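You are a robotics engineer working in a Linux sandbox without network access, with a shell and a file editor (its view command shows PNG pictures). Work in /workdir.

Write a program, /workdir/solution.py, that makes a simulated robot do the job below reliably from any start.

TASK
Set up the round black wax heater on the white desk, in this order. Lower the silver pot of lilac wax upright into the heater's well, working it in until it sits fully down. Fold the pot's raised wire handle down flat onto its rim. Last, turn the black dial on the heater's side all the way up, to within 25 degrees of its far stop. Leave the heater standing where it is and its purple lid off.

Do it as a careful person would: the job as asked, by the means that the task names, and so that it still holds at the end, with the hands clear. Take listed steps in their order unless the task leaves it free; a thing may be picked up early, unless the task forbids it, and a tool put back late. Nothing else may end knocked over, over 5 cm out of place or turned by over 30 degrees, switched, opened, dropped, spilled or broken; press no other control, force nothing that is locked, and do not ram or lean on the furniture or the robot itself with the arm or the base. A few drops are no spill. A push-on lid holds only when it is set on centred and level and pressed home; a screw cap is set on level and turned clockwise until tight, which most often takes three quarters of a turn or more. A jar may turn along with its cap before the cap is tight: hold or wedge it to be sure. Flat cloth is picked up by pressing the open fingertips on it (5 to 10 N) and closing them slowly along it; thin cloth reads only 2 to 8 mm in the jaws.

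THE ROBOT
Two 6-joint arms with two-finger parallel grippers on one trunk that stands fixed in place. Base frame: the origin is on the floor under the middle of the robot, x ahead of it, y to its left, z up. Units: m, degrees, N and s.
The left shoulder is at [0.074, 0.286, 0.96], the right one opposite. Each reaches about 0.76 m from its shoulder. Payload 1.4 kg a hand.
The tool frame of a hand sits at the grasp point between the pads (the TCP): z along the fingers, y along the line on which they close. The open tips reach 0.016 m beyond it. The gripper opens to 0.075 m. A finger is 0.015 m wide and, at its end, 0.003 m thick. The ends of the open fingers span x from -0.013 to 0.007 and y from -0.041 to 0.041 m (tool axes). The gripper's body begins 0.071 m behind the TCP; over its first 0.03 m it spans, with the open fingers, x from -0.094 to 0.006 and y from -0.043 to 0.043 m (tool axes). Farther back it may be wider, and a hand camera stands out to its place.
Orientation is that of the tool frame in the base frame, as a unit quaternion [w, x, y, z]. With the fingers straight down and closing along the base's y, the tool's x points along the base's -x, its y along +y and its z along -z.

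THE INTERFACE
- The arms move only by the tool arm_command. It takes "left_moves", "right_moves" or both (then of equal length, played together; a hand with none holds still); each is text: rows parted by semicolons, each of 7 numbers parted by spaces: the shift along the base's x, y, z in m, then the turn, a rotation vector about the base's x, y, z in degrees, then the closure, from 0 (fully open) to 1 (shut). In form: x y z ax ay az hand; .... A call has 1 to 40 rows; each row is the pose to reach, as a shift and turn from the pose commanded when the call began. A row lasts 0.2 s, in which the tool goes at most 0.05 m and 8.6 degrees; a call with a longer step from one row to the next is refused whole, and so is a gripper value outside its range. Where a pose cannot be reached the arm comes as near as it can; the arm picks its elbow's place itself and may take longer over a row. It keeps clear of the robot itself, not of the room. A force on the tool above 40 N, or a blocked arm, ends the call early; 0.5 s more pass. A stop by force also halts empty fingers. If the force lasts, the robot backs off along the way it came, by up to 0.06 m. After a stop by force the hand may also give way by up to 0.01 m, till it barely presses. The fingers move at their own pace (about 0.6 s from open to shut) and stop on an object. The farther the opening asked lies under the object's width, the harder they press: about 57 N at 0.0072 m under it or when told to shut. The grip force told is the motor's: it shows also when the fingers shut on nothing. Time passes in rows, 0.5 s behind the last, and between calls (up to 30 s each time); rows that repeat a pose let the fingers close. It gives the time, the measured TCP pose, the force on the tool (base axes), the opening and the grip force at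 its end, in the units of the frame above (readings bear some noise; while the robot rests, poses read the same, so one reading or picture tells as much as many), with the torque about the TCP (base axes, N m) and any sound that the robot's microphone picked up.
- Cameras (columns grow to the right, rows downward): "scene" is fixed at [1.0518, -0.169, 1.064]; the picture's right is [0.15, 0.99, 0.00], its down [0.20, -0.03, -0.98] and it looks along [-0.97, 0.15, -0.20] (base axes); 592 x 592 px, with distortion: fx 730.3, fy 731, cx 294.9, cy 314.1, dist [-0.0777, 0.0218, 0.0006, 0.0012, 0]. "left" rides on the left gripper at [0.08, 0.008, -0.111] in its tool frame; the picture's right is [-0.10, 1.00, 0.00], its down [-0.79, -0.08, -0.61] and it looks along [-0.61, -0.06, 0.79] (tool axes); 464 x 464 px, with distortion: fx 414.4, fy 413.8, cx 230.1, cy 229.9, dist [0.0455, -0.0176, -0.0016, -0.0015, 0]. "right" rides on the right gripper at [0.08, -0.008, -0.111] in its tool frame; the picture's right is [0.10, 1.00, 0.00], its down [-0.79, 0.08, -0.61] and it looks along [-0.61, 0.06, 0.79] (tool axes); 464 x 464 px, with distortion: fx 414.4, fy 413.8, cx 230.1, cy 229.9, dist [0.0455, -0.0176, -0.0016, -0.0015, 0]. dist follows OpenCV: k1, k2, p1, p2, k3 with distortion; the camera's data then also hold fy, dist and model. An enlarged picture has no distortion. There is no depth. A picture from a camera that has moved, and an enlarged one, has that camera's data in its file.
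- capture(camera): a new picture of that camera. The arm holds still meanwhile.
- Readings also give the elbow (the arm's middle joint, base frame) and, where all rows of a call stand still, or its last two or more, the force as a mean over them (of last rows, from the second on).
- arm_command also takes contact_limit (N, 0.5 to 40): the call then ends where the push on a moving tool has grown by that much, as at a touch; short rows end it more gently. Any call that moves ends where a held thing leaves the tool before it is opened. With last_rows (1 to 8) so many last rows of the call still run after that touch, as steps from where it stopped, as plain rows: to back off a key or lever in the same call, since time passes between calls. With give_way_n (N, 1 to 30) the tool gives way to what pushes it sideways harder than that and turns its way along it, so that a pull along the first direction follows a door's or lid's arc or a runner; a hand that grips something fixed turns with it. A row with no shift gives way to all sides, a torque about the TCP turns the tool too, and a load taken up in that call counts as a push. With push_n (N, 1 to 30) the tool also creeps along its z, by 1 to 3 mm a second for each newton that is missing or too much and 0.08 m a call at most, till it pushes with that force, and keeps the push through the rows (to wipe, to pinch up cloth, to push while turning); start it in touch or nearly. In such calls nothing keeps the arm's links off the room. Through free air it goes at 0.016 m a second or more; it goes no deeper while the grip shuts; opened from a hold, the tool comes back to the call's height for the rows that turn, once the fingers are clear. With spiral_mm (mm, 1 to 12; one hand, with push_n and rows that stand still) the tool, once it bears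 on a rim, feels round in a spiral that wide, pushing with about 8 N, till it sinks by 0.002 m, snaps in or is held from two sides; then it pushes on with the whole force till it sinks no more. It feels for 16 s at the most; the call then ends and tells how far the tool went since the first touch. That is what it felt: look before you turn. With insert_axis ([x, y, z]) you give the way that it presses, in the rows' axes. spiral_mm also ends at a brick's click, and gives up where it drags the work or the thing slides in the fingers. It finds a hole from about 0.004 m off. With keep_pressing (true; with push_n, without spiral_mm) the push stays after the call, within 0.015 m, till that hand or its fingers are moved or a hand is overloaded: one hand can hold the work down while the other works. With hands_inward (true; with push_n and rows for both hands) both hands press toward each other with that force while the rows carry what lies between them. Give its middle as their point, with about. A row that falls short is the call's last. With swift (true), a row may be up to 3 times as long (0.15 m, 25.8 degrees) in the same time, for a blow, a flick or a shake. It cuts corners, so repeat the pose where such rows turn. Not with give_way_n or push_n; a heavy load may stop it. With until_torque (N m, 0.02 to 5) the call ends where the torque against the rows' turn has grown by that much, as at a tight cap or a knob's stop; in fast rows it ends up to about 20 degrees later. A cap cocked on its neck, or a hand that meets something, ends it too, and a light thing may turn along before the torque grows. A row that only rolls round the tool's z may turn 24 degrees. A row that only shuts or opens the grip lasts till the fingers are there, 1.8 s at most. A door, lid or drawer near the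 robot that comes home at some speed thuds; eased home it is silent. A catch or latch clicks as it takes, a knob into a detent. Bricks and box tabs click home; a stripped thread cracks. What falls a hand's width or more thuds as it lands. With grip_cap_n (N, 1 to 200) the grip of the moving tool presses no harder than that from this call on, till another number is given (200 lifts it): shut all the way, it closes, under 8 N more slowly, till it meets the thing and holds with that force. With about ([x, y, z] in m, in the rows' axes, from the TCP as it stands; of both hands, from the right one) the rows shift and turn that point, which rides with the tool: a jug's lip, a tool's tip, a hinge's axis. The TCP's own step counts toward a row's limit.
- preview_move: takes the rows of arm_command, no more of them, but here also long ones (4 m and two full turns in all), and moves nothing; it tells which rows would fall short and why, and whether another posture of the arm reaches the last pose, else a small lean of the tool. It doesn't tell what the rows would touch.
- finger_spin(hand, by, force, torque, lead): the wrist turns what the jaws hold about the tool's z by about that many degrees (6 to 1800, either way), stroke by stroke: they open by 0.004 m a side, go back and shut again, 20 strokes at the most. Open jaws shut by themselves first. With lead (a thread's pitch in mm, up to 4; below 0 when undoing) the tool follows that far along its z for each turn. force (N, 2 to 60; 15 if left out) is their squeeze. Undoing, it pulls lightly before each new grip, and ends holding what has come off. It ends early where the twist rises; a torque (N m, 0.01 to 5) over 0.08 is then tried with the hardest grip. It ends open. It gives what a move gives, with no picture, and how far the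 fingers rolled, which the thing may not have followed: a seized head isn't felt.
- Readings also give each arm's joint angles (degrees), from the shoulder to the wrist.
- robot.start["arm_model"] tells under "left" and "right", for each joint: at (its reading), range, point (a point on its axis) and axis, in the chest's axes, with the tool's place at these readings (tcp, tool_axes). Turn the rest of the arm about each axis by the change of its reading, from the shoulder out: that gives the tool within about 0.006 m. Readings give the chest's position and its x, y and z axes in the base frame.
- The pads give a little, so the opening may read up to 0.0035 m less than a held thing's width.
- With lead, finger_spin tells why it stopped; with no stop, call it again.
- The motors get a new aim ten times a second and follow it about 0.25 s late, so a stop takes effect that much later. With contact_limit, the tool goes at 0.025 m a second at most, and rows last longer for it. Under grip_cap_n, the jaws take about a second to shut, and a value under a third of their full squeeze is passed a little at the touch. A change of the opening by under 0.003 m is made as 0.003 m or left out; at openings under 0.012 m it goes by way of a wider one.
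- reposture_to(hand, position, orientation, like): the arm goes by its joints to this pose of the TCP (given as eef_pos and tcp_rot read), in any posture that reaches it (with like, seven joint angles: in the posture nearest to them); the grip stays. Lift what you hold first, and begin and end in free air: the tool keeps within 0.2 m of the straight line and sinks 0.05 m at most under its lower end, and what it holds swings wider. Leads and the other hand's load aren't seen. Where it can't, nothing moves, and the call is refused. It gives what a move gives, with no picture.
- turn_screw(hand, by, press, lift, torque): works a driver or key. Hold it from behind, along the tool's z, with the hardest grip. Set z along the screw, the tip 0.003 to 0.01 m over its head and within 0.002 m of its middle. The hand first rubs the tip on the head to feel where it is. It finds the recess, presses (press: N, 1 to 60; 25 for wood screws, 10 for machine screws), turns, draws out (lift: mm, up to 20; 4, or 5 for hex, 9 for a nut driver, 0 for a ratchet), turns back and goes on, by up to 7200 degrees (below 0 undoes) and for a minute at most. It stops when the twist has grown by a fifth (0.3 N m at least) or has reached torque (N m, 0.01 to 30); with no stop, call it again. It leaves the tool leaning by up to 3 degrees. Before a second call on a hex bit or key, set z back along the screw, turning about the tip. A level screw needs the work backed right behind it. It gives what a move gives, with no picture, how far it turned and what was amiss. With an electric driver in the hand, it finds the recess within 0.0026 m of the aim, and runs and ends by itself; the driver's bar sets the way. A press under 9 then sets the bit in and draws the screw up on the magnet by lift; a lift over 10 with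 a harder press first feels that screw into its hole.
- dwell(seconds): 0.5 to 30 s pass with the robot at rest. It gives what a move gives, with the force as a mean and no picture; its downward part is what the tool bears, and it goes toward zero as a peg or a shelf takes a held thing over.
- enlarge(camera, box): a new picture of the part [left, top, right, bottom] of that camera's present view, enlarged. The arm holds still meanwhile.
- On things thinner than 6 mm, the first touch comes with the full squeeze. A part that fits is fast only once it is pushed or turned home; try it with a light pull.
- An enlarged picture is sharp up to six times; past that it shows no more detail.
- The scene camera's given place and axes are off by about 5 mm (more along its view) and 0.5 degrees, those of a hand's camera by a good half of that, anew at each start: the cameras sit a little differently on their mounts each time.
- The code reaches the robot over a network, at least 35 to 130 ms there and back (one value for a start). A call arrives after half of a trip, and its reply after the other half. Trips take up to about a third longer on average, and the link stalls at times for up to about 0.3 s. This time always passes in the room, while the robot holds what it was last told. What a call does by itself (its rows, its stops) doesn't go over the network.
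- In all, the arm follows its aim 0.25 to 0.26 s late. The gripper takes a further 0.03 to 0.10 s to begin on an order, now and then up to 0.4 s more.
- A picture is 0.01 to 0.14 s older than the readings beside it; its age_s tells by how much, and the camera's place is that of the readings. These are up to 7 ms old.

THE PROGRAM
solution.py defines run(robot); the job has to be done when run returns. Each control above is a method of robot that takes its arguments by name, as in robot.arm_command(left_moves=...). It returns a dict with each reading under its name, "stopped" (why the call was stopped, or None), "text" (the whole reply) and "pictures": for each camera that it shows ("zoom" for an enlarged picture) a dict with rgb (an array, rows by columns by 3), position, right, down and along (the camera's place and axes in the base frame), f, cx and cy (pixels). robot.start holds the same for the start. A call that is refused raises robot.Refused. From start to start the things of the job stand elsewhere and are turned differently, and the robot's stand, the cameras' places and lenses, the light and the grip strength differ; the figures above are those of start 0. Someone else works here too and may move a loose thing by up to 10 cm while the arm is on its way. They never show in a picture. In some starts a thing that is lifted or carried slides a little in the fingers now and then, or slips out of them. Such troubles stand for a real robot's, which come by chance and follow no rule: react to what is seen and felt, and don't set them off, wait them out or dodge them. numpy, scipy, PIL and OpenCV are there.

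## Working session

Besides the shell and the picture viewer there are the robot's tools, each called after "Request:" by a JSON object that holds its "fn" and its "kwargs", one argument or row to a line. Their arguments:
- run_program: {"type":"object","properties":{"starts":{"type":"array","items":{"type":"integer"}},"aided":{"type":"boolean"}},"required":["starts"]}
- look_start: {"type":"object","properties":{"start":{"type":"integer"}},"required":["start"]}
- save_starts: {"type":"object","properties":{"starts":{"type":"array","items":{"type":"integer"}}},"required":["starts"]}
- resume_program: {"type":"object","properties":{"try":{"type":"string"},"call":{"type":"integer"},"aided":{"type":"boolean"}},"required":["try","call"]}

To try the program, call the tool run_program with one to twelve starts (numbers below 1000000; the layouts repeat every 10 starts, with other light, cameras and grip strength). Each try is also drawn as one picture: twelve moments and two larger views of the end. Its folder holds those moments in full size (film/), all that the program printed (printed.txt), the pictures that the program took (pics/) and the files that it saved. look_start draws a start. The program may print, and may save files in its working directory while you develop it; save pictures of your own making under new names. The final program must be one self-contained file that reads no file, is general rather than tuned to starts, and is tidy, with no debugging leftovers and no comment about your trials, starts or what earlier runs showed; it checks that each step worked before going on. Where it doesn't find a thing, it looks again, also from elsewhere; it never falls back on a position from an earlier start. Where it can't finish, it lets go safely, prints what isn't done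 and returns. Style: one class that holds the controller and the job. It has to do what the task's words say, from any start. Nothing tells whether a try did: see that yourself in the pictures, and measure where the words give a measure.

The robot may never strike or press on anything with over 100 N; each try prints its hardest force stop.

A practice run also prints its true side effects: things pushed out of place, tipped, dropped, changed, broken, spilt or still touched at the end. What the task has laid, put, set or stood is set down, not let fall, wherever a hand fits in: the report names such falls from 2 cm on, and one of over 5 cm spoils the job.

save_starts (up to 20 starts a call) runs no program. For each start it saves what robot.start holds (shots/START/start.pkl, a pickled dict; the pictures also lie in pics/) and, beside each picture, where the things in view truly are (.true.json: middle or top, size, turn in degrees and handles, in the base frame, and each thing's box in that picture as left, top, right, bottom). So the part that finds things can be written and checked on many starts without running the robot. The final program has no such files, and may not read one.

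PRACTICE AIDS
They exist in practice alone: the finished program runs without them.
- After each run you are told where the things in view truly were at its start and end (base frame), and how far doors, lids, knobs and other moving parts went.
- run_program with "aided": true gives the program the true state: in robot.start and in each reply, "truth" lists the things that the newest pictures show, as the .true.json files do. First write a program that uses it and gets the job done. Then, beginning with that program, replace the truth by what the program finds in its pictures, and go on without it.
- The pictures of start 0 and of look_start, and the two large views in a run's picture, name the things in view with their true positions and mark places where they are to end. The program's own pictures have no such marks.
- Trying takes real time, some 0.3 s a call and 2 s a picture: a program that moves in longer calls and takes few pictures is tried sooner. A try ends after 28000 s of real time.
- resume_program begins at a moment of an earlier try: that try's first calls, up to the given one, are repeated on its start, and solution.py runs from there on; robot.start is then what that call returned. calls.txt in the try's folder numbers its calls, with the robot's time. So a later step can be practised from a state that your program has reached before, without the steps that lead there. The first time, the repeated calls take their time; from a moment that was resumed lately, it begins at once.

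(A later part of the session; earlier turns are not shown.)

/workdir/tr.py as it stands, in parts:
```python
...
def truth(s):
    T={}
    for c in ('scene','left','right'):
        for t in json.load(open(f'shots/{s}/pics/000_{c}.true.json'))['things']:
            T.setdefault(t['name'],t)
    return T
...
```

```bash
cd /workdir && ls -la && cat kin.py && cat devbase.py && cat mk.sh && cat tr.py && cat mont.py
```

```text
total 120
drwxr-xr-x  7 agent agent  4096 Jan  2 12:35 .
drwxr-xr-x 22 root  root   4096 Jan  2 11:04 ..
-rw-r--r--  1 agent agent  1451 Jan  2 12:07 armmodel.py
-rw-r--r--  1 agent agent  3862 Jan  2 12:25 devbase.py
-rw-r--r--  1 agent agent  1093 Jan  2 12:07 e1.py
-rw-r--r--  1 agent agent  2314 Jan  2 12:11 e2.py
-rw-r--r--  1 agent agent   916 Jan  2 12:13 e3.py
-rw-r--r--  1 agent agent  2173 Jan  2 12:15 e4.py
-rw-r--r--  1 agent agent  1855 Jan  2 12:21 e5.py
-rw-r--r--  1 agent agent  1654 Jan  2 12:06 kin.py
-rw-r--r--  1 agent agent    59 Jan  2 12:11 mk.sh
-rw-r--r--  1 agent agent   975 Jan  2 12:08 mont.py
drwxr-xr-x  2 agent agent  4096 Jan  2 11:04 pics
drwxr-xr-x  8 agent agent  4096 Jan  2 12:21 runs
drwxr-xr-x 22 agent agent  4096 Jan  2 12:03 shots
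-rw-r--r--  1 agent agent 12358 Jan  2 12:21 solution.py
drwxr-xr-x  3 agent agent  4096 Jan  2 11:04 start0
-rw-r--r--  1 agent agent   683 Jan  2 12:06 t1.py
-rw-r--r--  1 agent agent   644 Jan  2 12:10 t2.py
-rw-r--r--  1 agent agent  1139 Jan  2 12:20 t3.py
-rw-r--r--  1 agent agent   863 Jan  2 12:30 t4.py
-rw-r--r--  1 agent agent   711 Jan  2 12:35 t5.py
-rw-r--r--  1 agent agent   735 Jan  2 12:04 tr.py
drwxr-xr-x  2 agent agent  4096 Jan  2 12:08 view
-rw-r--r--  1 agent agent  1354 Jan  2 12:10 vis0.py
-rw-r--r--  1 agent agent  7773 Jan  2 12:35 vis1.py
import numpy as np
from scipy.spatial.transform import Rotation as Rot
def unit(v): v=np.asarray(v,float); return v/np.linalg.norm(v)
def rot(axis,deg): return Rot.from_rotvec(unit(axis)*np.radians(deg)).as_matrix()
class Arm:
    def __init__(s,m,chest):
        k=[0,1,3,4,5,6]; s.k=k
        s.at=np.array(m['at'])[k]; s.rng=np.array(m['range'])[k]
        s.pt=np.array(m['point'])[k]+chest; s.ax=np.array([unit(m['axis'][i]) for i in k])
        s.tcp=np.array(m['tcp'])+chest; s.R=Rot.from_matrix(np.array(m['tool_axes']).T).as_matrix()
    def fk(s,q,full=False):
        R=np.eye(3);t=np.zeros(3);P=[];A=[]
        for i in range(6):
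            P.append(R@s.pt[i]+t);A.append(R@s.ax[i])
            r=rot(s.ax[i],q[i]-s.at[i]); t=t+R@(s.pt[i]-r@s.pt[i]); R=R@r
        p=R@s.tcp+t
        return (p,R@s.R,np.array(P),np.array(A)) if full else (p,R@s.R)
    def ik(s,p,R,q=None,n=60):
        q=s.at.copy() if q is None else np.array(q,float)
        for _ in range(n):
            pp,RR,P,A=s.fk(q,True)
            e=np.r_[p-pp,0.2*Rot.from_matrix(R@RR.T).as_rotvec()]
            if np.linalg.norm(e)<1e-4: break
            J=np.vstack([np.cross(A,pp-P).T,0.2*A.T])
            dq=np.degrees(np.linalg.solve(J.T@J+1e-4*np.eye(6),J.T@e))
            dq*=min(1,20/np.abs(dq).max())
            q=np.clip(q+dq,s.rng[:,0],s.rng[:,1])
        return q,np.linalg.norm(e)
def frame(z,y):
    z=unit(z);y=unit(y-z*(y@z));return np.c_[np.cross(y,z),y,z]
def hdir(a): return np.array([np.cos(np.radians(a)),np.sin(np.radians(a)),0])
Z=np.array([0,0,1.])
def pose(az,tilt,roll=0):
    return rot(Z,az)@rot([0,1,0],-tilt)@np.diag([-1.,1,-1])@rot(Z,roll)
import pickle
class Dev:
    def __init__(s,robot):
        s.r=robot; s.st=robot.start; s.n=0; s.truth={}; s.note(robot.start)
        chest=np.array(robot.start['chest position'])
        m=robot.start.get('arm_model') or ARM_MODEL
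        s.arm={h:Arm(m[h],chest) for h in('left','right')}
        s.cmd={h:s.pose(h) for h in s.arm}; s.verbose=True
        s.g={h:(0.0 if s.st[h+'_width']>0.07 else 1.0) for h in s.arm}
    def note(s,r):
        s.st={**s.st,**r}
        for t in r.get('truth') or []:
            if isinstance(t,dict): s.truth[t['name']]=t
        return r
    def pose(s,h):
        w,x,y,z=s.st[h+'_tcp_rot']; return np.array(s.st[h+'_eef_pos']),Rot.from_quat([x,y,z,w]).as_matrix()
    def q(s,h): return np.array(s.st[h+'_joint angles'])[[0,1,3,4,5,6]]
    def path(s,h,poses,g=None,hold=1,step=0.03,turn=8,ref=None,**kw):
        p0,R0=s.cmd[h]; rows=[]; pa,Ra=p0,R0
        if g is not None: s.g[h]=g
        for pb,Rb in poses:
            rv=Rot.from_matrix(Rb@Ra.T).as_rotvec()
            n=max(1,int(np.ceil(max(np.linalg.norm(pb-pa)/step,np.degrees(np.linalg.norm(rv))/turn))))
            for i in range(1,n+1):
                R=Rot.from_rotvec(rv*i/n).as_matrix()@Ra
                rows.append(np.r_[pa+(pb-pa)*i/n-p0,Rot.from_matrix(R@R0.T).as_rotvec(degrees=True),s.g[h]])
            pa,Ra=pb,Rb
        rows+= [rows[-1]]*hold
        txt='; '.join(' '.join(f'{v:.4f}' for v in r) for r in rows[:40])
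        r=s.note(s.r.arm_command(**{h+'_moves':txt},**kw))
        p,R=s.pose(h)
        extra=[f'{k}: {v}' for k,v in r.items() if not k.startswith(('left_','right_','chest')) and k not in('text','clock','truth','pictures') and v is not None and 'joints allow' not in k]
        s.cmd[h]=(s.cmd[h][0]+rows[-1][:3],Rot.from_rotvec(rows[-1][3:6],degrees=True).as_matrix()@s.cmd[h][1])
        if r['stopped'] or any('reach' in k or 'short' in k for k in r): s.cmd[h]=s.pose(h)
        if s.verbose or extra: print(f"[{s.st['clock']:.1f}] {h[0]} n{len(rows)}",np.round(p,3),'err',np.round((p-pb)*1e3,1),'deg',np.round(Rot.from_matrix(R@Rb.T).as_rotvec(degrees=True),1),'F',s.st[h+'_force'],'w',s.st[h+'_width'],*extra)
        return r
    def go(s,h,p,R=None,fix=0,**kw):
        p=np.array(p,float); R=s.cmd[h][1] if R is None else R
        r=s.path(h,[(p,R)],**kw)
        for _ in range(fix): r=s.path(h,[(p,R)])
        return r
    def grip(s,h,g,n=4,**kw):
        return s.path(h,[s.cmd[h]],g=g,hold=n,**kw)
    def snap(s,cam,name,box=None):
        r=s.note(s.r.capture(camera=cam) if box is None else s.r.enlarge(camera=cam,box=[int(v) for v in box]))
        pic=r['pictures']['zoom' if box is not None else cam]
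        pickle.dump({'pic':pic,'st':{k:v for k,v in s.st.items() if k not in('pictures','text')},'truth':dict(s.truth),'box':box},open(f'{name}.pkl','wb'))
        return pic
    def zoom(s,cam,name,P,size,pic=None):
        pic=pic or s.st0pic(cam)
        d=np.array(P)-pic['position']; z=d@pic['along']
        u=pic['cx']+pic['f']*(d@pic['right'])/z; v=pic['cy']+pic['f']*(d@pic['down'])/z; h=pic['f']*size/2/z
        W=pic['rgb'].shape[0]
        u=np.clip(u,h,W-h); v=np.clip(v,h,W-h)
        return s.snap(cam,name,[u-h,v-h,u+h,v+h])
    def st0pic(s,cam):
        if not hasattr(s,'scene'): s.scene=s.r.capture(camera='scene')['pictures']['scene']
        return s.scene
    def tp(s,tag):
        T=s.truth
        s.note(s.r.capture(camera='scene'))
        print('   TRUTH',tag,T['wax pot']['centre'],T['wax pot']['yaw'],'tilt',T['wax pot']['tilt'],'handle',T['pot handle']['now'],T['pot handle']['handles'][0],'heater',T['wax heater']['centre'],T['wax heater']['yaw'],'dial',T['heater dial']['now'])
def look_at(P,az,tilt,dist):
    R=pose(az,tilt); return P-R@np.array([-0.61,0,0.79])*dist-R@np.array([0.08,0,-0.111]),R
np.set_printoptions(precision=4,suppress=True,linewidth=200)
cat kin.py armmodel.py vis1.py devbase.py $1 > solution.py
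import json,pickle,numpy as np
def truth(s):
    T={}
    for c in ('scene','left','right'):
        for t in json.load(open(f'shots/{s}/pics/000_{c}.true.json'))['things']:
            T.setdefault(t['name'],t)
    return T
def start(s): return pickle.load(open(f'shots/{s}/start.pkl','rb'))
if __name__=='__main__':
  for s in range(20):
    T=truth(s); d=start(s)
    print('---',s, 'cam',d['pictures']['scene']['position'], 'L',d['left_eef_pos'],'R',d['right_eef_pos'], d['chest position'])
    for n in ('wax pot','wax heater','wax heater well','pot handle','heater dial','wax heater lid'):
        t=T.get(n)
        if t: print('  ',n,{k:v for k,v in t.items() if k not in('name','box','moves')})
    print('  ',[n for n in T])
import sys,pickle,numpy as np,cv2
from PIL import Image
def load(f):
    if f.endswith('.pkl'): return pickle.load(open(f,'rb'))['pic']['rgb']
    return np.array(Image.open(f).convert('RGB'))
def mont(ims,out,cols=3,size=500,gamma=1.0,names=None):
    t=[]
    for i,im in enumerate(ims):
        im=cv2.resize(im,(size,int(size*im.shape[0]/im.shape[1])),interpolation=cv2.INTER_AREA if im.shape[1]>size else cv2.INTER_CUBIC)
        im=(255*(im/255.)**gamma).astype(np.uint8); c=np.zeros((size,size,3),np.uint8); c[:im.shape[0]]=im[:size]
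        if names: cv2.putText(c,names[i][-28:],(4,14),0,0.45,(255,255,0),1)
        t.append(c)
    while len(t)%cols: t.append(np.zeros_like(t[0]))
    Image.fromarray(np.vstack([np.hstack(t[i:i+cols]) for i in range(0,len(t),cols)])).save(out)
if __name__=='__main__':
    cols,size,gamma=int(sys.argv[1]),int(sys.argv[2]),float(sys.argv[3]); fs=sys.argv[4:]
    mont([load(f) for f in fs],'/workdir/view/m.png',cols,size,gamma,fs)
```

```bash
cd /workdir && cat vis1.py && cat t5.py && cat vis0.py
```

```text
import cv2
from scipy.optimize import least_squares
from scipy.ndimage import map_coordinates
MOUTH_R=0.0536; FLANGE_R=0.0635; WELL_R=0.0597; TOP_R=0.077
ARCH_HALF=0.0563; ARCH_H=0.059; HINGE_UP=0.003; WIRE=0.0027
def project(pic,P):
    d=np.asarray(P)-pic['position']; z=np.maximum(d@pic['along'],1e-3); x=d@pic['right']/z; y=d@pic['down']/z
    k=pic.get('dist')
    if k is not None:
        r2=np.minimum(x*x+y*y,1.0); g=1+k[0]*r2+k[1]*r2*r2
        x,y=x*g+2*k[2]*x*y+k[3]*(r2+2*x*x), y*g+k[2]*(r2+2*y*y)+2*k[3]*x*y
    return np.stack([pic['cx']+pic['f']*x,pic['cy']+pic.get('fy',pic['f'])*y],-1)
def rays(pic,uv):
    K=np.array([[pic['f'],0,pic['cx']],[0,pic.get('fy',pic['f']),pic['cy']],[0,0,1]])
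    xy=cv2.undistortPoints(np.asarray(uv,float).reshape(-1,1,2),K,pic.get('dist')).reshape(-1,2)
    d=xy[:,:1]*pic['right']+xy[:,1:]*pic['down']+pic['along']
    return d/np.linalg.norm(d,axis=1,keepdims=True)
def scale_at(pic,P): return pic['f']/max((P-pic['position'])@pic['along'],0.05)
def sample(img,uv): return map_coordinates(img,[uv[...,1],uv[...,0]],order=1,cval=np.nan)
def blur(img,s): return cv2.GaussianBlur(img.astype(np.float32),(0,0),max(s,0.6))
def lilac(rgb,s=1.0):
    f=blur(rgb,s)
    return ((f[...,0]+f[...,2])/2-f[...,1]-0.15*np.abs(f[...,0]-f[...,2]))/(f.mean(2)+20)
def plane(n):
    u=unit(np.cross(n,[0,0,1] if abs(n[2])<0.7 else [0,1,0])); return u,np.cross(n,u)
def ring(c,n,r,count=120):
    a=np.linspace(0,2*np.pi,count,endpoint=False); u,v=plane(n)
    return c+r*(np.outer(np.cos(a),u)+np.outer(np.sin(a),v))
def normals(uv):
    t=np.roll(uv,-1,0)-np.roll(uv,1,0); n=np.c_[t[:,1],-t[:,0]]; n/=np.linalg.norm(n,axis=1,keepdims=True)+1e-9
    return n*np.sign(np.sum(n*(uv-uv.mean(0))))
def ring_miss(pic,d,c,n,r):
    o=pic['position']; t=((c-o)@n)/(d@n); e=o+t[:,None]*d-c; rho=np.linalg.norm(e,axis=1); e/=rho[:,None]
    g=t[:,None]*(e-np.outer((e*d).sum(1)/(d@n),n))
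    return (rho-r)/np.linalg.norm(g,axis=1)*pic['f']
def search_circles(pic,layers,guess,n,r,span,depth,count=5):
    step=r/20; u,v=plane(n); ticks=np.arange(-span-1.2*r,span+1.2*r,step)
    grid=guess+ticks[None,:,None]*u+ticks[:,None,None]*v
    kx,ky=np.meshgrid(np.arange(-23,24.),np.arange(-23,24.)); rho=np.hypot(kx,ky)+1e-6
    w=np.exp(-0.5*(rho-20)**2); w/=w.sum()*rho
    layers=[(blur(img,0.25*step*scale_at(pic,guess)),k) for img,k in layers]
    toward=(pic['position']-guess)/((pic['position']-guess)@n); out=[]
    for h in np.linspace(-depth,depth,9):
        pts=grid+h*toward; uv=project(pic,pts); score=0
        for img,k in layers:
            gy,gx=np.nan_to_num(np.gradient(sample(img,uv))); s=np.sqrt(gx*gx+gy*gy+k*k)
            score=score+cv2.filter2D(gx/s,-1,w*kx)+cv2.filter2D(gy/s,-1,w*ky)
        peak=(score>=cv2.dilate(score,np.ones((9,9))))&(score>0.08)
        out+=zip(score[peak],pts[peak])
    out.sort(key=lambda t:-t[0]); kept=[]
    for s,c in out:
        uv=project(pic,ring(c,n,r,8))
        if all(np.abs(uv-project(pic,ring(k,n,r,8))).max()>0.1*r*scale_at(pic,c) for k in kept): kept.append(c)
        if len(kept)==count: break
    return kept
def edges(img,uv,reach,signed=True):
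    s=np.arange(-reach,reach+0.01,0.5); nrm=normals(uv)
    prof=np.gradient(sample(img,uv[:,None]+s[None,:,None]*nrm[:,None]),0.5,axis=1)
    seen=np.isfinite(prof).all(1); prof=np.nan_to_num(prof if signed else np.abs(prof))
    k=np.clip(prof.argmax(1),1,len(s)-2); i=np.arange(len(uv)); a,b,c=prof[i,k-1],prof[i,k],prof[i,k+1]
    off=s[k]+0.25*(a-c)/np.minimum(a-2*b+c,-1e-9)
    return (uv+off[:,None]*nrm)[seen&(b>0.4)&(b>=a)&(b>=c)],seen.mean()
def fit_circle(pic,rough,fine,c,n0,r,lean):
    u,v=plane(n0); x=np.r_[c,0,0]; px=r*scale_at(pic,c)
    normal=lambda x: unit(n0+x[3]*u+x[4]*v)
    for img,reach in ((rough,0.12),(rough,0.07),(rough,0.04),(fine,0.02)):
        reach=max(2.5,reach*px); tol=max(0.6,reach/5)
        pts,seen=edges(img,project(pic,ring(x[:3],normal(x),r,160)),reach)
        if len(pts)<30: return None
        d=rays(pic,pts)
        res=lambda x: np.r_[ring_miss(pic,d,x[:3],normal(x),r),x[3:]/lean*tol]
        x=least_squares(res,x,loss='cauchy',f_scale=tol,x_scale=[.01,.01,.01,.1,.1],max_nfev=25).x
    c,n=x[:3],normal(x); d=d[np.abs(res(x)[:-2])<max(1.0,0.01*px)]
    spokes=pic['position']+d*((c-pic['position'])@n/(d@n))[:,None]-c
    return dict(c=c,n=n,spokes=spokes,seen=seen)
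def across(pic,img,m,k): return sample(img,project(pic,m['c']+k*m['spokes']))
def find_mouth(pic,guess,span,depth=0.04,lean=0.1,n=Z):
    rgb=pic['rgb']; tint=lilac(rgb,1.5); green=blur(rgb[...,1],0.8); shade=np.log(green+12); best=None
    for c in search_circles(pic,[(shade,0.05),(-tint,0.015)],guess,n,MOUTH_R,span,depth,8):
        m=fit_circle(pic,30*(shade-6*tint),green,c,n,MOUTH_R,lean)
        if m is None: continue
        inside,outside=across(pic,tint,m,0.88),across(pic,tint,m,1.1)
        m['cover']=np.sum((inside>0.035)&(inside-outside>0.035))/160
        m['tint']=np.nanmedian(inside); m['step']=np.nanmedian(inside-outside)
        if best is None or m['cover']>best['cover']: best=m
    return best
def arch(c,n,axis,angle,t=None):
    t=np.radians(np.arange(10,171,4.)) if t is None else t
    knots=np.linspace(0,np.pi,13); a=np.interp(t,knots,np.cos(knots))*ARCH_HALF; b=np.interp(t,knots,np.sin(knots))*ARCH_H
    ang=np.radians(angle)[...,None]; up=np.cos(ang)*np.cross(n,axis)+np.sin(ang)*n
    return c+HINGE_UP*n+a[:,None]*axis[...,None,:]+b[:,None]*up[...,None,:]
def ridge_maps(rgb,width):
    img=np.log(blur(rgb,0.22*width)+15); maps=[]; H,W=img.shape[:2]
    for a in np.radians(np.arange(0,180,15)):
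        across=np.array([-np.sin(a),np.cos(a)]); along=np.array([np.cos(a),np.sin(a)])
        shift=lambda im,d: cv2.warpAffine(im,np.c_[np.eye(2),d],(W,H),borderMode=cv2.BORDER_REPLICATE)
        sm=(img+shift(img,0.6*width*along)+shift(img,-0.6*width*along))/3
        p,q=sm-shift(sm,0.9*width*across),sm-shift(sm,-0.9*width*across)
        r=np.maximum(np.maximum(np.minimum(p,q),np.minimum(-p,-q)),0).max(2)
        maps.append(blur(cv2.dilate(r/(r+0.12),np.ones((3,3))),0.35*width))
    return np.array(maps)
def arch_score(pic,maps,pts):
    uv=project(pic,pts); t=np.gradient(uv,axis=-2)
    k=np.round(np.degrees(np.arctan2(t[...,1],t[...,0]))/15).astype(int)%12
    ij=np.round(uv).astype(int); inside=((ij>=0)&(ij<maps.shape[1])).all(-1); ij=np.clip(ij,0,maps.shape[1]-1)
    return np.where(inside,maps[k,ij[...,1],ij[...,0]],0.12).mean(-1)
def fit_handle(pic,m,yaws=np.arange(0,180,1.5),angles=np.arange(0,180.1,1.5)):
    c,n=m['c'],m['n']; maps=ridge_maps(pic['rgb'],WIRE*scale_at(pic,c+0.03*n))
    def best(yaws,angles):
        Y,A=np.meshgrid(yaws,angles,indexing='ij'); ax=np.stack([np.cos(np.radians(Y)),np.sin(np.radians(Y)),0*Y],-1)
        ax-=(ax@n)[...,None]*n; ax/=np.linalg.norm(ax,axis=-1,keepdims=True)
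        S=arch_score(pic,maps,arch(c,n,ax,A)); i=np.unravel_index(S.argmax(),S.shape)
        return dict(yaw=Y[i],angle=A[i],axis=ax[i],score=S[i],S=S)
    b=best(yaws,angles); fine=np.arange(-2,2.1,0.5)
    return {**best(b['yaw']+fine,b['angle']+fine),'S':b['S']}
def find_well(pic,guess,span,depth=0.04,lean=0.1):
    grey=blur(pic['rgb'].mean(2),1.0); shade=np.log(grey+12); best=None; dark=0.45*np.percentile(grey,97)
    for c in search_circles(pic,[(np.log(np.minimum(grey,dark)+12),0.05)],guess,Z,WELL_R,span,depth,10):
        m=fit_circle(pic,30*shade,grey,c,Z,WELL_R,lean)
        if m is None: continue
        inside,outside=across(pic,grey,m,0.92),across(pic,grey,m,1.12)
        m['cover']=np.sum((inside<0.4*dark)&(outside<1.3*dark)&(outside>inside+3))/160
        m['in']=np.nanmedian(inside); m['out']=np.nanmedian(outside); m['dark']=dark
        if best is None or m['cover']>best['cover']: best=m
    return best
from vis0 import *; from tr import *; import time,warnings; warnings.simplefilter('ignore')
exec(open('vis1.py').read())
for s in range(20):
    d=start(s); T=truth(s); w=np.array(T['wax heater']['centre']); w[2]=0.827; c=np.array(T['wax pot']['centre']); c[2]=0.806
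    t=time.time(); o=f'{s:2d}'
    for cam in('scene','left'):
        m=find_well(d['pictures'][cam],np.array([0.5,0,0.83]),0.35,0.04)
        o+=f" | {cam} {np.round((m['c']-w)*1e3)} {np.round(np.degrees(m['n'][:2]))} cov {m['cover']:.2f} {m['in']:.0f} {m['out']:.0f} {m['dark']:.0f}"
    m=find_mouth(d['pictures']['scene'],np.array([0.5,0,0.81]),0.35)
    print(o,'| pot',np.round((m['c']-c)*1e3),'%.2f'%m['cover'],'%.1fs'%(time.time()-t))
import numpy as np,cv2,pickle
from kin import *
from scipy.optimize import least_squares
from scipy.ndimage import map_coordinates
from PIL import Image
np.set_printoptions(precision=4,suppress=True,linewidth=200)
def L(f): return pickle.load(open(f,'rb'))
def proj(pic,P):
    d=np.asarray(P)-pic['position']; z=d@pic['along']; x=d@pic['right']/z; y=d@pic['down']/z
    k=pic.get('dist')
    if k is not None:
        r2=x*x+y*y; g=1+k[0]*r2+k[1]*r2*r2
        x,y=x*g+2*k[2]*x*y+k[3]*(r2+2*x*x), y*g+k[2]*(r2+2*y*y)+2*k[3]*x*y
    return np.stack([pic['cx']+pic['f']*x,pic['cy']+pic.get('fy',pic['f'])*y],-1)
def circ(c,r,n=120):
    a=np.linspace(0,2*np.pi,n,endpoint=False); return np.asarray(c)+r*np.c_[np.cos(a),np.sin(a),0*a]
def draw(pic,curves,scale=2,gamma=0.7):
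    im=cv2.resize((255*(pic['rgb']/255.)**gamma).astype(np.uint8),None,fx=scale,fy=scale,interpolation=cv2.INTER_CUBIC)
    for C in curves:
        for u,v in (proj(pic,C)+0.5)*scale-0.5:
            if abs(u)<5000 and abs(v)<5000: cv2.circle(im,(int(round(u)),int(round(v))),1,(255,0,0),-1)
    return im
def lilac(rgb):
    f=cv2.GaussianBlur(rgb.astype(np.float32),(0,0),1.0)
    return (np.minimum(f[...,0],f[...,2])-f[...,1])/(f.mean(2)+20)
def magenta(rgb):
    f=cv2.GaussianBlur(rgb.astype(np.float32),(0,0),1.0)
    return ((f[...,0]+f[...,2])/2-f[...,1])/(f.mean(2)+20)
```

View /workdir/start0/pics/000_scene.png

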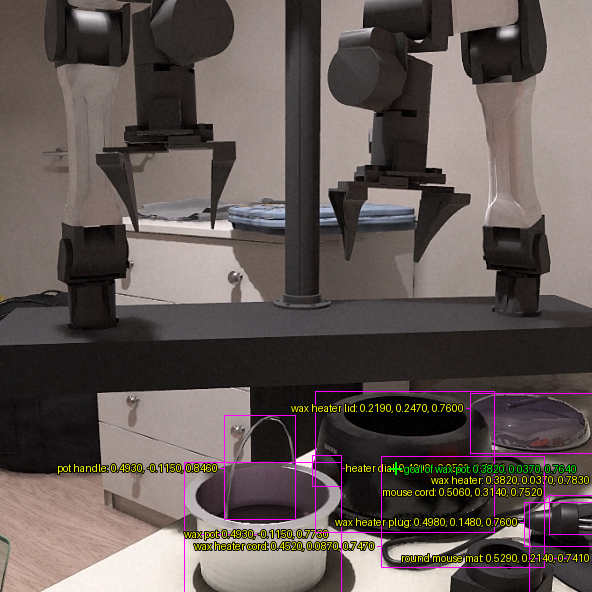

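```bash
cd /workdir && cat e2.py e4.py e5.py; ls runs/*; python3 -c "
from tr import *
T=truth(0)
for n,t in T.items(): print(t)
"
```

```text
def look_at(P,az,tilt,dist):
    R=pose(az,tilt); return P-R@np.array([-0.61,0,0.79])*dist-R@np.array([0.08,0,-0.111]),R
def run(robot):
    d=Dev(robot); T=d.truth
    def tp(tag):
        d.note(robot.capture(camera='scene'))
        print('   TRUTH',tag,T['wax pot']['centre'],T['wax pot']['yaw'],'tilt',T['wax pot']['tilt'],'handle',T['pot handle']['now'],T['pot handle']['handles'][0],'heater',T['wax heater']['centre'])
    top=np.array(T['pot handle']['handles'][0]); H=np.array(T['wax heater']['centre']); a=unit(T['pot handle']['axis'])
    d.go('left',*look_at(H+[0,0,0.05],-50,10,0.3))
    d.snap('left','l0')
    base=np.array([0.06,-0.3,0]); az=np.degrees(np.arctan2(*(top-base)[[1,0]]))
    A=d.arm['right']
    for tilt in range(25,75,5):
        z=pose(az,tilt)[:,2]; y=np.cross(z,a)
        y=y if y@hdir(az+90)>0 else -y
        R=frame(z,y); q,e=A.ik(top+[0,0,0.02],R)
        if e<1e-3 and q[2]>45: break
    print('tilt',tilt,q)
    d.go('right',top-0.08*z+[0,0,0.02],R,fix=1); d.snap('right','r0')
    d.go('right',top-0.04*z,R,fix=1); d.snap('right','r1')
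    d.go('right',top+0.002*z,R,fix=1); d.snap('right','r2'); d.zoom('scene','s2',top-[0,0,0.03],0.2); tp('pre')
    d.grip('right',1.0); tp('grip'); d.snap('right','r3'); d.zoom('scene','s3',top-[0,0,0.03],0.2)
    p,_=d.pose('right')
    d.go('right',p+[0,0,0.03],R,step=0.01); tp('lift'); d.snap('right','r4')
    az2=np.degrees(np.arctan2(*(H-base)[[1,0]])); R2=rot(Z,az2-az)@R
    u=unit((top-H)*[1,1,0]); mid=H+u*0.18; mid[2]=p[2]+0.03
    d.go('right',mid,R2,step=0.02); d.go('right',mid+[0,0,0.085],R2,step=0.02); tp('up')
    d.go('right',[H[0],H[1],p[2]+0.11],R2,step=0.02,fix=1); tp('over'); d.snap('right','r5'); d.snap('left','l5'); d.zoom('scene','s5',H+[0,0,0.09],0.25)
    for i in range(2):
        e=(H-T['wax pot']['centre'])*[1,1,0]
        d.go('right',d.pose('right')[0]+e,R2); tp('corr')
    for k in range(6):
        r=d.go('right',d.pose('right')[0]-[0,0,0.016],R2,step=0.008); tp('down')
        if T['wax pot']['centre'][2]<0.798: break
    d.snap('right','r6'); d.snap('left','l6'); d.zoom('scene','s6',H+[0,0,0.06],0.2)
    d.grip('right',0.5); tp('open')
    d.go('right',d.pose('right')[0]-0.06*R2[:,2],R2); tp('back')
    d.snap('right','r7'); d.snap('left','l7'); d.zoom('scene','s7',H+[0,0,0.06],0.2)
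def run(robot):
    d=Dev(robot); T=d.truth; h='right'
    H=np.array(T['wax heater']['centre'])
    d.go('left',H+0.19*hdir(115)+[0,0,0.22],pose(-65,12))
    d.snap('left','l0')
    base=np.array([0.06,-0.3,0]); A=d.arm['right']
    for back in (0.08,0.04,-0.002):
        d.tp('')
        top=np.array(T['pot handle']['handles'][0]); a=unit(T['pot handle']['axis'])
        az=np.degrees(np.arctan2(*(top-base)[[1,0]]))
        for tilt in range(25,75,5):
            z=pose(az,tilt)[:,2]; y=np.cross(z,a)
            y=y if y@hdir(az+90)>0 else -y
            R=frame(z,y); q,e=A.ik(top+[0,0,0.02],R)
            if e<1e-3 and q[2]>45: break
        d.go(h,top-back*z+[0,0,max(back,0)/4],R); d.snap(h,f'r{back}')
    print('tilt',tilt,q)
    d.grip(h,1.0); d.tp('grip'); d.snap(h,'r3'); d.zoom('scene','s3',top-[0,0,0.03],0.2)
    p=d.cmd[h][0]
    d.go(h,p+[0,0,0.03],R,step=0.01); d.tp('lift'); d.snap(h,'r4')
    az2=np.degrees(np.arctan2(*(H-base)[[1,0]])); R2=rot(Z,az2-az)@R
    u=unit((top-H)*[1,1,0]); mid=H+u*0.18; mid[2]=p[2]+0.03
    d.go(h,mid,R2,step=0.02); d.go(h,mid+[0,0,0.085],R2,step=0.02); d.tp('up')
    d.go(h,[H[0],H[1],p[2]+0.11],R2,step=0.02); d.tp('over'); d.snap(h,'r5'); d.snap('left','l5'); d.zoom('scene','s5',H+[0,0,0.09],0.25)
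    d.verbose=False
    for off in ([0.004,0,0],[0,0.004,0],[-0.004,0,0],[0,-0.004,0],[0,0,0]):
        print('OFFSET',off)
        c=d.cmd[h][0].copy(); c[2]=p[2]+0.11; d.go(h,c,step=0.01); d.note(robot.capture(camera='scene'))
        for i in range(2):
            e=(H+off-T['wax pot']['centre'])*[1,1,0]
            d.go(h,d.cmd[h][0]+e); d.note(robot.capture(camera='scene'))
        d.tp('corr')
        for k in range(4):
            r=d.go(h,d.cmd[h][0]-[0,0,0.022],step=0.006); d.tp('down '+str(d.st['right_force'])+str(np.round(d.pose(h)[0]-d.cmd[h][0],3)))
            if T['wax pot']['centre'][2]<0.798 or T['wax pot']['tilt']>8: break
    d.verbose=True
    d.snap(h,'r6'); d.snap('left','l6'); d.zoom('scene','s6',H+[0,0,0.06],0.2)
    d.grip(h,0.5); d.tp('open')
    d.go(h,d.cmd[h][0]-0.06*R2[:,2],R2); d.tp('back')
    d.snap(h,'r7'); d.snap('left','l7'); d.zoom('scene','s7',H+[0,0,0.06],0.2)
TIP=np.array([-0.003,0,0.016])
def run(robot):
    d=Dev(robot); T=d.truth; h='right'; d.tp('start')
    P=np.array(T['pot handle']['pivot']); n=hdir(T['wax pot']['yaw']+90)
    R=pose(40,15)
    def at(th,dn,dz): return P+0.059*(np.cos(np.radians(th))*n+np.sin(np.radians(th))*Z)+dn*n+dz*Z-R@TIP
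    d.go(h,at(90,-0.025,0.04),R,g=1.0)
    d.zoom('scene','s_tip',at(90,-0.025,0.05),0.1); d.snap(h,'r_tip')
    d.go(h,at(90,-0.02,-0.008),R); d.tp('')
    d.path(h,[(at(th,-0.007,-0.006),R) for th in (80,70,60,50,40)],step=0.006); d.tp('stage1'); d.snap(h,'r_f1'); d.zoom('scene','s_f1',P,0.18)
    d.go(h,at(50,-0.01,0.02),R); d.go(h,at(35,0,0.02),R); d.tp('')
    d.path(h,[(at(th,0,0.001),R) for th in (35,25,15,5)]+[(at(0,0,-0.003),R)],step=0.006); d.tp('stage2'); d.snap(h,'r_f2'); d.zoom('scene','s_f2',P,0.18)
    d.go(h,at(0,0,0.06),R); d.tp('up'); d.snap(h,'r_f3'); d.zoom('scene','s_f3',P,0.18); d.snap('left','l_f3')
    D=np.array(T['heater dial']['centre']); ax=hdir(113.7); R0=pose(113.7,35)
    d.go(h,D-0.07*ax+[0,0,0.15],R0,g=0.3)
    d.go(h,D-0.035*ax+[0,0,0.04],R0); p=d.snap(h,'r_d0'); d.zoom(h,'rz_d0',D,0.1,p)
    G=D-0.004*ax+0.004*Z
    def pose_at(phi,back=0):
        Q=rot(ax,phi); return D+Q@(G-D-back*R0[:,2]),Q@R0
    d.go(h,*pose_at(-45,0.03)); p=d.snap(h,'r_d1'); d.zoom(h,'rz_d1',D,0.1,p)
    d.go(h,*pose_at(-45),step=0.01); d.snap(h,'r_d2'); d.zoom('scene','s_d2',D,0.25); d.tp('in')
    for k in range(6):
        d.grip(h,1.0,n=6,grip_cap_n=15); d.tp('grip'); 
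        if k==0: d.snap(h,'r_d3')
        d.path(h,[pose_at(f) for f in range(-40,6,5)],turn=5); d.tp('turned '+str(d.st['right_ft_torque']))
        if k==0: d.snap(h,'r_d4'); d.zoom('scene','s_d4',D,0.25)
        d.grip(h,0.3,n=2)
        d.path(h,[pose_at(f) for f in range(-5,-46,-10)]); d.tp('back'); d.snap(h,f'r_dk{k}')
    d.go(h,*pose_at(-45,0.04))
runs/002_start3:
calls.txt
film
film.png
h_dial.pkl
h_heat.pkl
h_pot.pkl
h_pot2.pkl
hz_dial.pkl
hz_pot.pkl
hz_pot2.pkl
pics
printed.txt
s1.pkl
s2.pkl
s_dial.pkl
s_heat.pkl
s_pot.pkl
solution.py

runs/003_start1:
calls.txt
film
film.png
l0.pkl
l5.pkl
l6.pkl
l7.pkl
pics
printed.txt
r0.pkl
r1.pkl
r2.pkl
r3.pkl
r4.pkl
r5.pkl
r6.pkl
r7.pkl
s2.pkl
s3.pkl
s5.pkl
s6.pkl
s7.pkl
solution.py

runs/003_start8:
calls.txt
film
film.png
l0.pkl
l5.pkl
l6.pkl
l7.pkl
pics
printed.txt
r0.pkl
r1.pkl
r2.pkl
r3.pkl
r4.pkl
r5.pkl
r6.pkl
r7.pkl
s2.pkl
s3.pkl
s5.pkl
s6.pkl
s7.pkl
solution.py

runs/004_start1:
calls.txt
film
film.png
pics
printed.txt
solution.py

runs/005_start8:
calls.txt
film
film.png
l0.pkl
l5.pkl
l6.pkl
l7.pkl
pics
printed.txt
r-0.002.pkl
r0.04.pkl
r0.08.pkl
r3.pkl
r4.pkl
r5.pkl
r6.pkl
r7.pkl
s3.pkl
s5.pkl
s6.pkl
s7.pkl
solution.py

runs/006_start8:
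calls.txt
film
film.png
l_f3.pkl
pics
printed.txt
r_d0.pkl
r_d1.pkl
r_d2.pkl
r_d3.pkl
r_d4.pkl
r_dk0.pkl
r_dk1.pkl
r_dk2.pkl
r_dk3.pkl
r_dk4.pkl
r_dk5.pkl
r_f1.pkl
r_f2.pkl
r_f3.pkl
r_tip.pkl
rz_d0.pkl
rz_d1.pkl
s_d2.pkl
s_d4.pkl
s_f1.pkl
s_f2.pkl
s_f3.pkl
s_tip.pkl
solution.py
{'name': 'wax pot', 'centre': [0.493, -0.115, 0.773], 'size': [0.11, 0.107, 0.066], 'yaw': 145.0, 'tilt': 0, 'foot_top_z': [0.74, 0.806], 'box': [184, 462, 341, 601]}
{'name': 'wax heater well', 'top': [0.382, 0.037, 0.764], 'size': [0.112, 0.112], 'yaw': -45.0}
{'name': 'pot handle', 'centre': [0.493, -0.115, 0.846], 'handles': [[0.493, -0.115, 0.868]], 'moves': 'turns', 'axis': [-0.82, 0.57, 0.0], 'pivot': [0.493, -0.115, 0.809], 'now': 90.0, 'shut_open': [0.0, 100.0], 'box': [224, 415, 295, 519]}
{'name': 'heater dial', 'centre': [0.42, -0.05, 0.786], 'handles': [[0.42, -0.05, 0.786]], 'moves': 'turns', 'axis': [-0.4, 0.91, 0.0], 'pivot': [0.417, -0.043, 0.786], 'now': 0.0, 'shut_open': [0.0, 240.0], 'box': [312, 455, 341, 486]}
{'name': 'wax heater', 'centre': [0.382, 0.037, 0.783], 'size': [0.176, 0.176, 0.087], 'yaw': -45.0, 'tilt': 0, 'foot_top_z': [0.74, 0.827], 'box': [315, 391, 494, 532]}
{'name': 'wax heater lid', 'centre': [0.219, 0.247, 0.76], 'size': [0.155, 0.155, 0.04], 'yaw': -45.0, 'tilt': 0, 'foot_top_z': [0.74, 0.78], 'box': [470, 393, 592, 453]}
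{'name': 'wax heater cord', 'centre': [0.452, 0.087, 0.747], 'corners': [[0.396, 0.177, 0.75], [0.339, 0.152, 0.756], [0.498, -0.011, 0.743], [0.516, 0.012, 0.744]], 'top_z': 0.758, 'box': [381, 456, 544, 567]}
{'name': 'wax heater plug', 'centre': [0.498, 0.148, 0.76], 'size': [0.036, 0.036, 0.064], 'yaw': -27.0, 'tilt': 94, 'foot_top_z': [0.738, 0.783], 'box': [524, 502, 601, 546]}
{'name': 'round mouse mat', 'centre': [0.529, 0.214, 0.741], 'size': [0.196, 0.196, 0.003], 'yaw': -45.0, 'tilt': 0, 'foot_top_z': [0.74, 0.743], 'box': [529, 502, 614, 609]}
{'name': 'mouse', 'centre': [0.519, 0.27, 0.761], 'size': [0.059, 0.112, 0.036], 'yaw': -37.0, 'tilt': 0, 'foot_top_z': [0.743, 0.779]}
{'name': 'mouse cord', 'centre': [0.506, 0.314, 0.752], 'corners': [[0.619, 0.426, 0.744], [0.558, 0.488, 0.75], [0.421, 0.185, 0.744], [0.456, 0.169, 0.745]], 'top_z': 0.803, 'box': [549, 495, 614, 534]}
```

```bash
cd /workdir && python3 mont.py 3 500 0.6 runs/006_start8/r_d0.pkl runs/006_start8/rz_d0.pkl runs/006_start8/r_d1.pkl runs/006_start8/rz_d1.pkl runs/002_start3/hz_dial.pkl runs/006_start8/s_d2.pkl; cat runs/006_start8/printed.txt | cut -c1-220 | sed -n 14,40p
```

```text
[86.7] r n11 [ 0.49  -0.143  0.938] err [7.1 5.7 1.8] off [0. 0. 0.] deg [-0.2 -4.2 -2.8] F [-9.0, 0.2, -3.5] w 0.0524 right hand out of reach, approached as far as the arm can: row 10 (row 10: joint 4 at its end (1 is a
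[88.3] r n5 [ 0.457 -0.123  0.83 ] err [-11.7  -6.2   3.5] off [-11.7  -6.2   3.5] deg [-1.1  3.3  0.2] F [-3.2, -1.4, 1.8] w 0.0524
[90.4] r n7 [ 0.43  -0.117  0.8  ] err [-14.9  -4.3  -6.7] off [-14.9  -4.3  -6.7] deg [-2.1  4.6  0.7] F [3.9, 1.4, -1.9] w 0.0524
[91.8] r n4 [ 0.442 -0.1    0.79 ] err [-12.1 -10.5   0.7] off [-12.1 -10.5   0.7] deg [-1.5  3.9 -0.4] F [-2.3, -4.3, 3.3] w 0.0524
   TRUTH in [0.42, 0.001, 0.797] 119.0 tilt 0 handle 18.9 [0.372, -0.026, 0.852] heater [0.417, 0.001, 0.783] -45.0 dial 0.5
[97.2] r n7 [ 0.452 -0.097  0.796] err [-2.3 -7.5  7.5] off [-2.3 -7.5  7.5] deg [-1.3  1.4 -0.4] F [-0.4, -2.4, 3.6] w 0.0
   TRUTH grip [0.42, 0.001, 0.797] 119.0 tilt 0 handle 18.8 [0.372, -0.026, 0.852] heater [0.417, 0.001, 0.783] -45.0 dial -0.0
[100.5] r n13 [ 0.446 -0.1    0.79 ] err [-10.7 -11.1   0.4] off [-10.7 -11.1   0.4] deg [-1.4  3.5 -0.3] F [-8.7, -4.1, 1.9] w 0.0
   TRUTH turned [0.01, -0.02, -0.07] [0.42, 0.001, 0.797] 119.0 tilt 0 handle 18.8 [0.372, -0.026, 0.852] heater [0.417, 0.001, 0.783] -45.0 dial 0.1
[102.2] r n3 [ 0.445 -0.099  0.79 ] err [-11.7 -10.5   0.1] off [-11.7 -10.5   0.1] deg [-1.7  3.6 -0.1] F [-2.6, -3.0, 0.5] w 0.052
[105.0] r n11 [ 0.45  -0.098  0.788] err [-4.2 -8.2 -1.3] off [-4.2 -8.2 -1.3] deg [-2.6  2.7 -0.8] F [2.6, 0.9, -1.8] w 0.052
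   TRUTH back [0.42, 0.001, 0.797] 119.0 tilt 0 handle 18.8 [0.371, -0.026, 0.852] heater [0.417, 0.001, 0.783] -45.0 dial -0.0
[110.1] r n7 [ 0.454 -0.097  0.793] err [-0.5 -7.4  3.8] off [-0.5 -7.4  3.8] deg [-1.7  1.5 -0.9] F [2.9, -0.9, -1.3] w 0.0002
   TRUTH grip [0.42, 0.001, 0.797] 119.0 tilt 0 handle 18.7 [0.371, -0.026, 0.852] heater [0.417, 0.001, 0.783] -45.0 dial -0.0
[113.3] r n13 [ 0.44  -0.101  0.789] err [-16.7 -12.7  -1.3] off [-16.7 -12.7  -1.3] deg [-2.3  4.9 -0.1] F [-5.5, -4.3, -0.6] w 0.0
   TRUTH turned [-0.01, -0.06, 0.0] [0.42, 0.001, 0.797] 119.0 tilt 0 handle 18.7 [0.371, -0.026, 0.852] heater [0.417, 0.002, 0.783] -45.0 dial 0.1
[114.9] r n3 [ 0.42  -0.11   0.796] err [-37.2 -21.1   5.8] off [-37.2 -21.1   5.8] deg [-4.8 10.4 -0.8] F [2.7, -2.7, 4.1] w 0.052
[117.7] r n11 [ 0.448 -0.099  0.785] err [-6.1 -8.8 -3.5] off [-6.1 -8.8 -3.5] deg [-2.5  3.  -1. ] F [4.1, -0.5, -0.2] w 0.0528
   TRUTH back [0.42, 0.001, 0.797] 119.0 tilt 0 handle 18.7 [0.371, -0.026, 0.852] heater [0.417, 0.002, 0.783] -45.0 dial -0.0
[122.8] r n7 [ 0.451 -0.098  0.79 ] err [-2.6 -7.9  1.3] off [-2.6 -7.9  1.3] deg [-1.8  1.9 -0.8] F [1.7, 0.0, -3.0] w 0.0006
   TRUTH grip [0.42, 0.001, 0.797] 119.0 tilt 0 handle 18.6 [0.371, -0.026, 0.852] heater [0.417, 0.002, 0.783] -45.0 dial -0.0
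[126.0] r n13 [ 0.44  -0.101  0.788] err [-16.8 -12.7  -1.7] off [-16.8 -12.7  -1.7] deg [-2.3  4.8 -0.1] F [-10.7, -4.2, 0.1] w 0.0004
   TRUTH turned [-0.06, -0.15, 0.1] [0.42, 0.002, 0.797] 119.0 tilt 0 handle 18.6 [0.371, -0.025, 0.852] heater [0.416, 0.002, 0.783] -45.0 dial 0.2
[127.6] r n3 [ 0.419 -0.11   0.796] err [-38.  -21.3   5.7] off [-38.  -21.3   5.7] deg [-4.8 10.5 -0.9] F [2.6, -3.4, 4.0] w 0.0522
[130.4] r n11 [ 0.448 -0.099  0.786] err [-6.4 -8.8 -3.1] off [-6.4 -8.8 -3.1] deg [-2.4  3.2 -0.9] F [5.1, 0.2, -2.8] w 0.0528
   TRUTH back [0.42, 0.002, 0.797] 119.0 tilt 0 handle 18.6 [0.371, -0.025, 0.852] heater [0.416, 0.002, 0.783] -45.0 dial -0.0
[135.7] r n7 [ 0.451 -0.098  0.79 ] err [-3.3 -7.7  1.4] off [-3.3 -7.7  1.4] deg [-1.8  2.  -0.6] F [2.2, 0.3, -0.3] w 0.0
```

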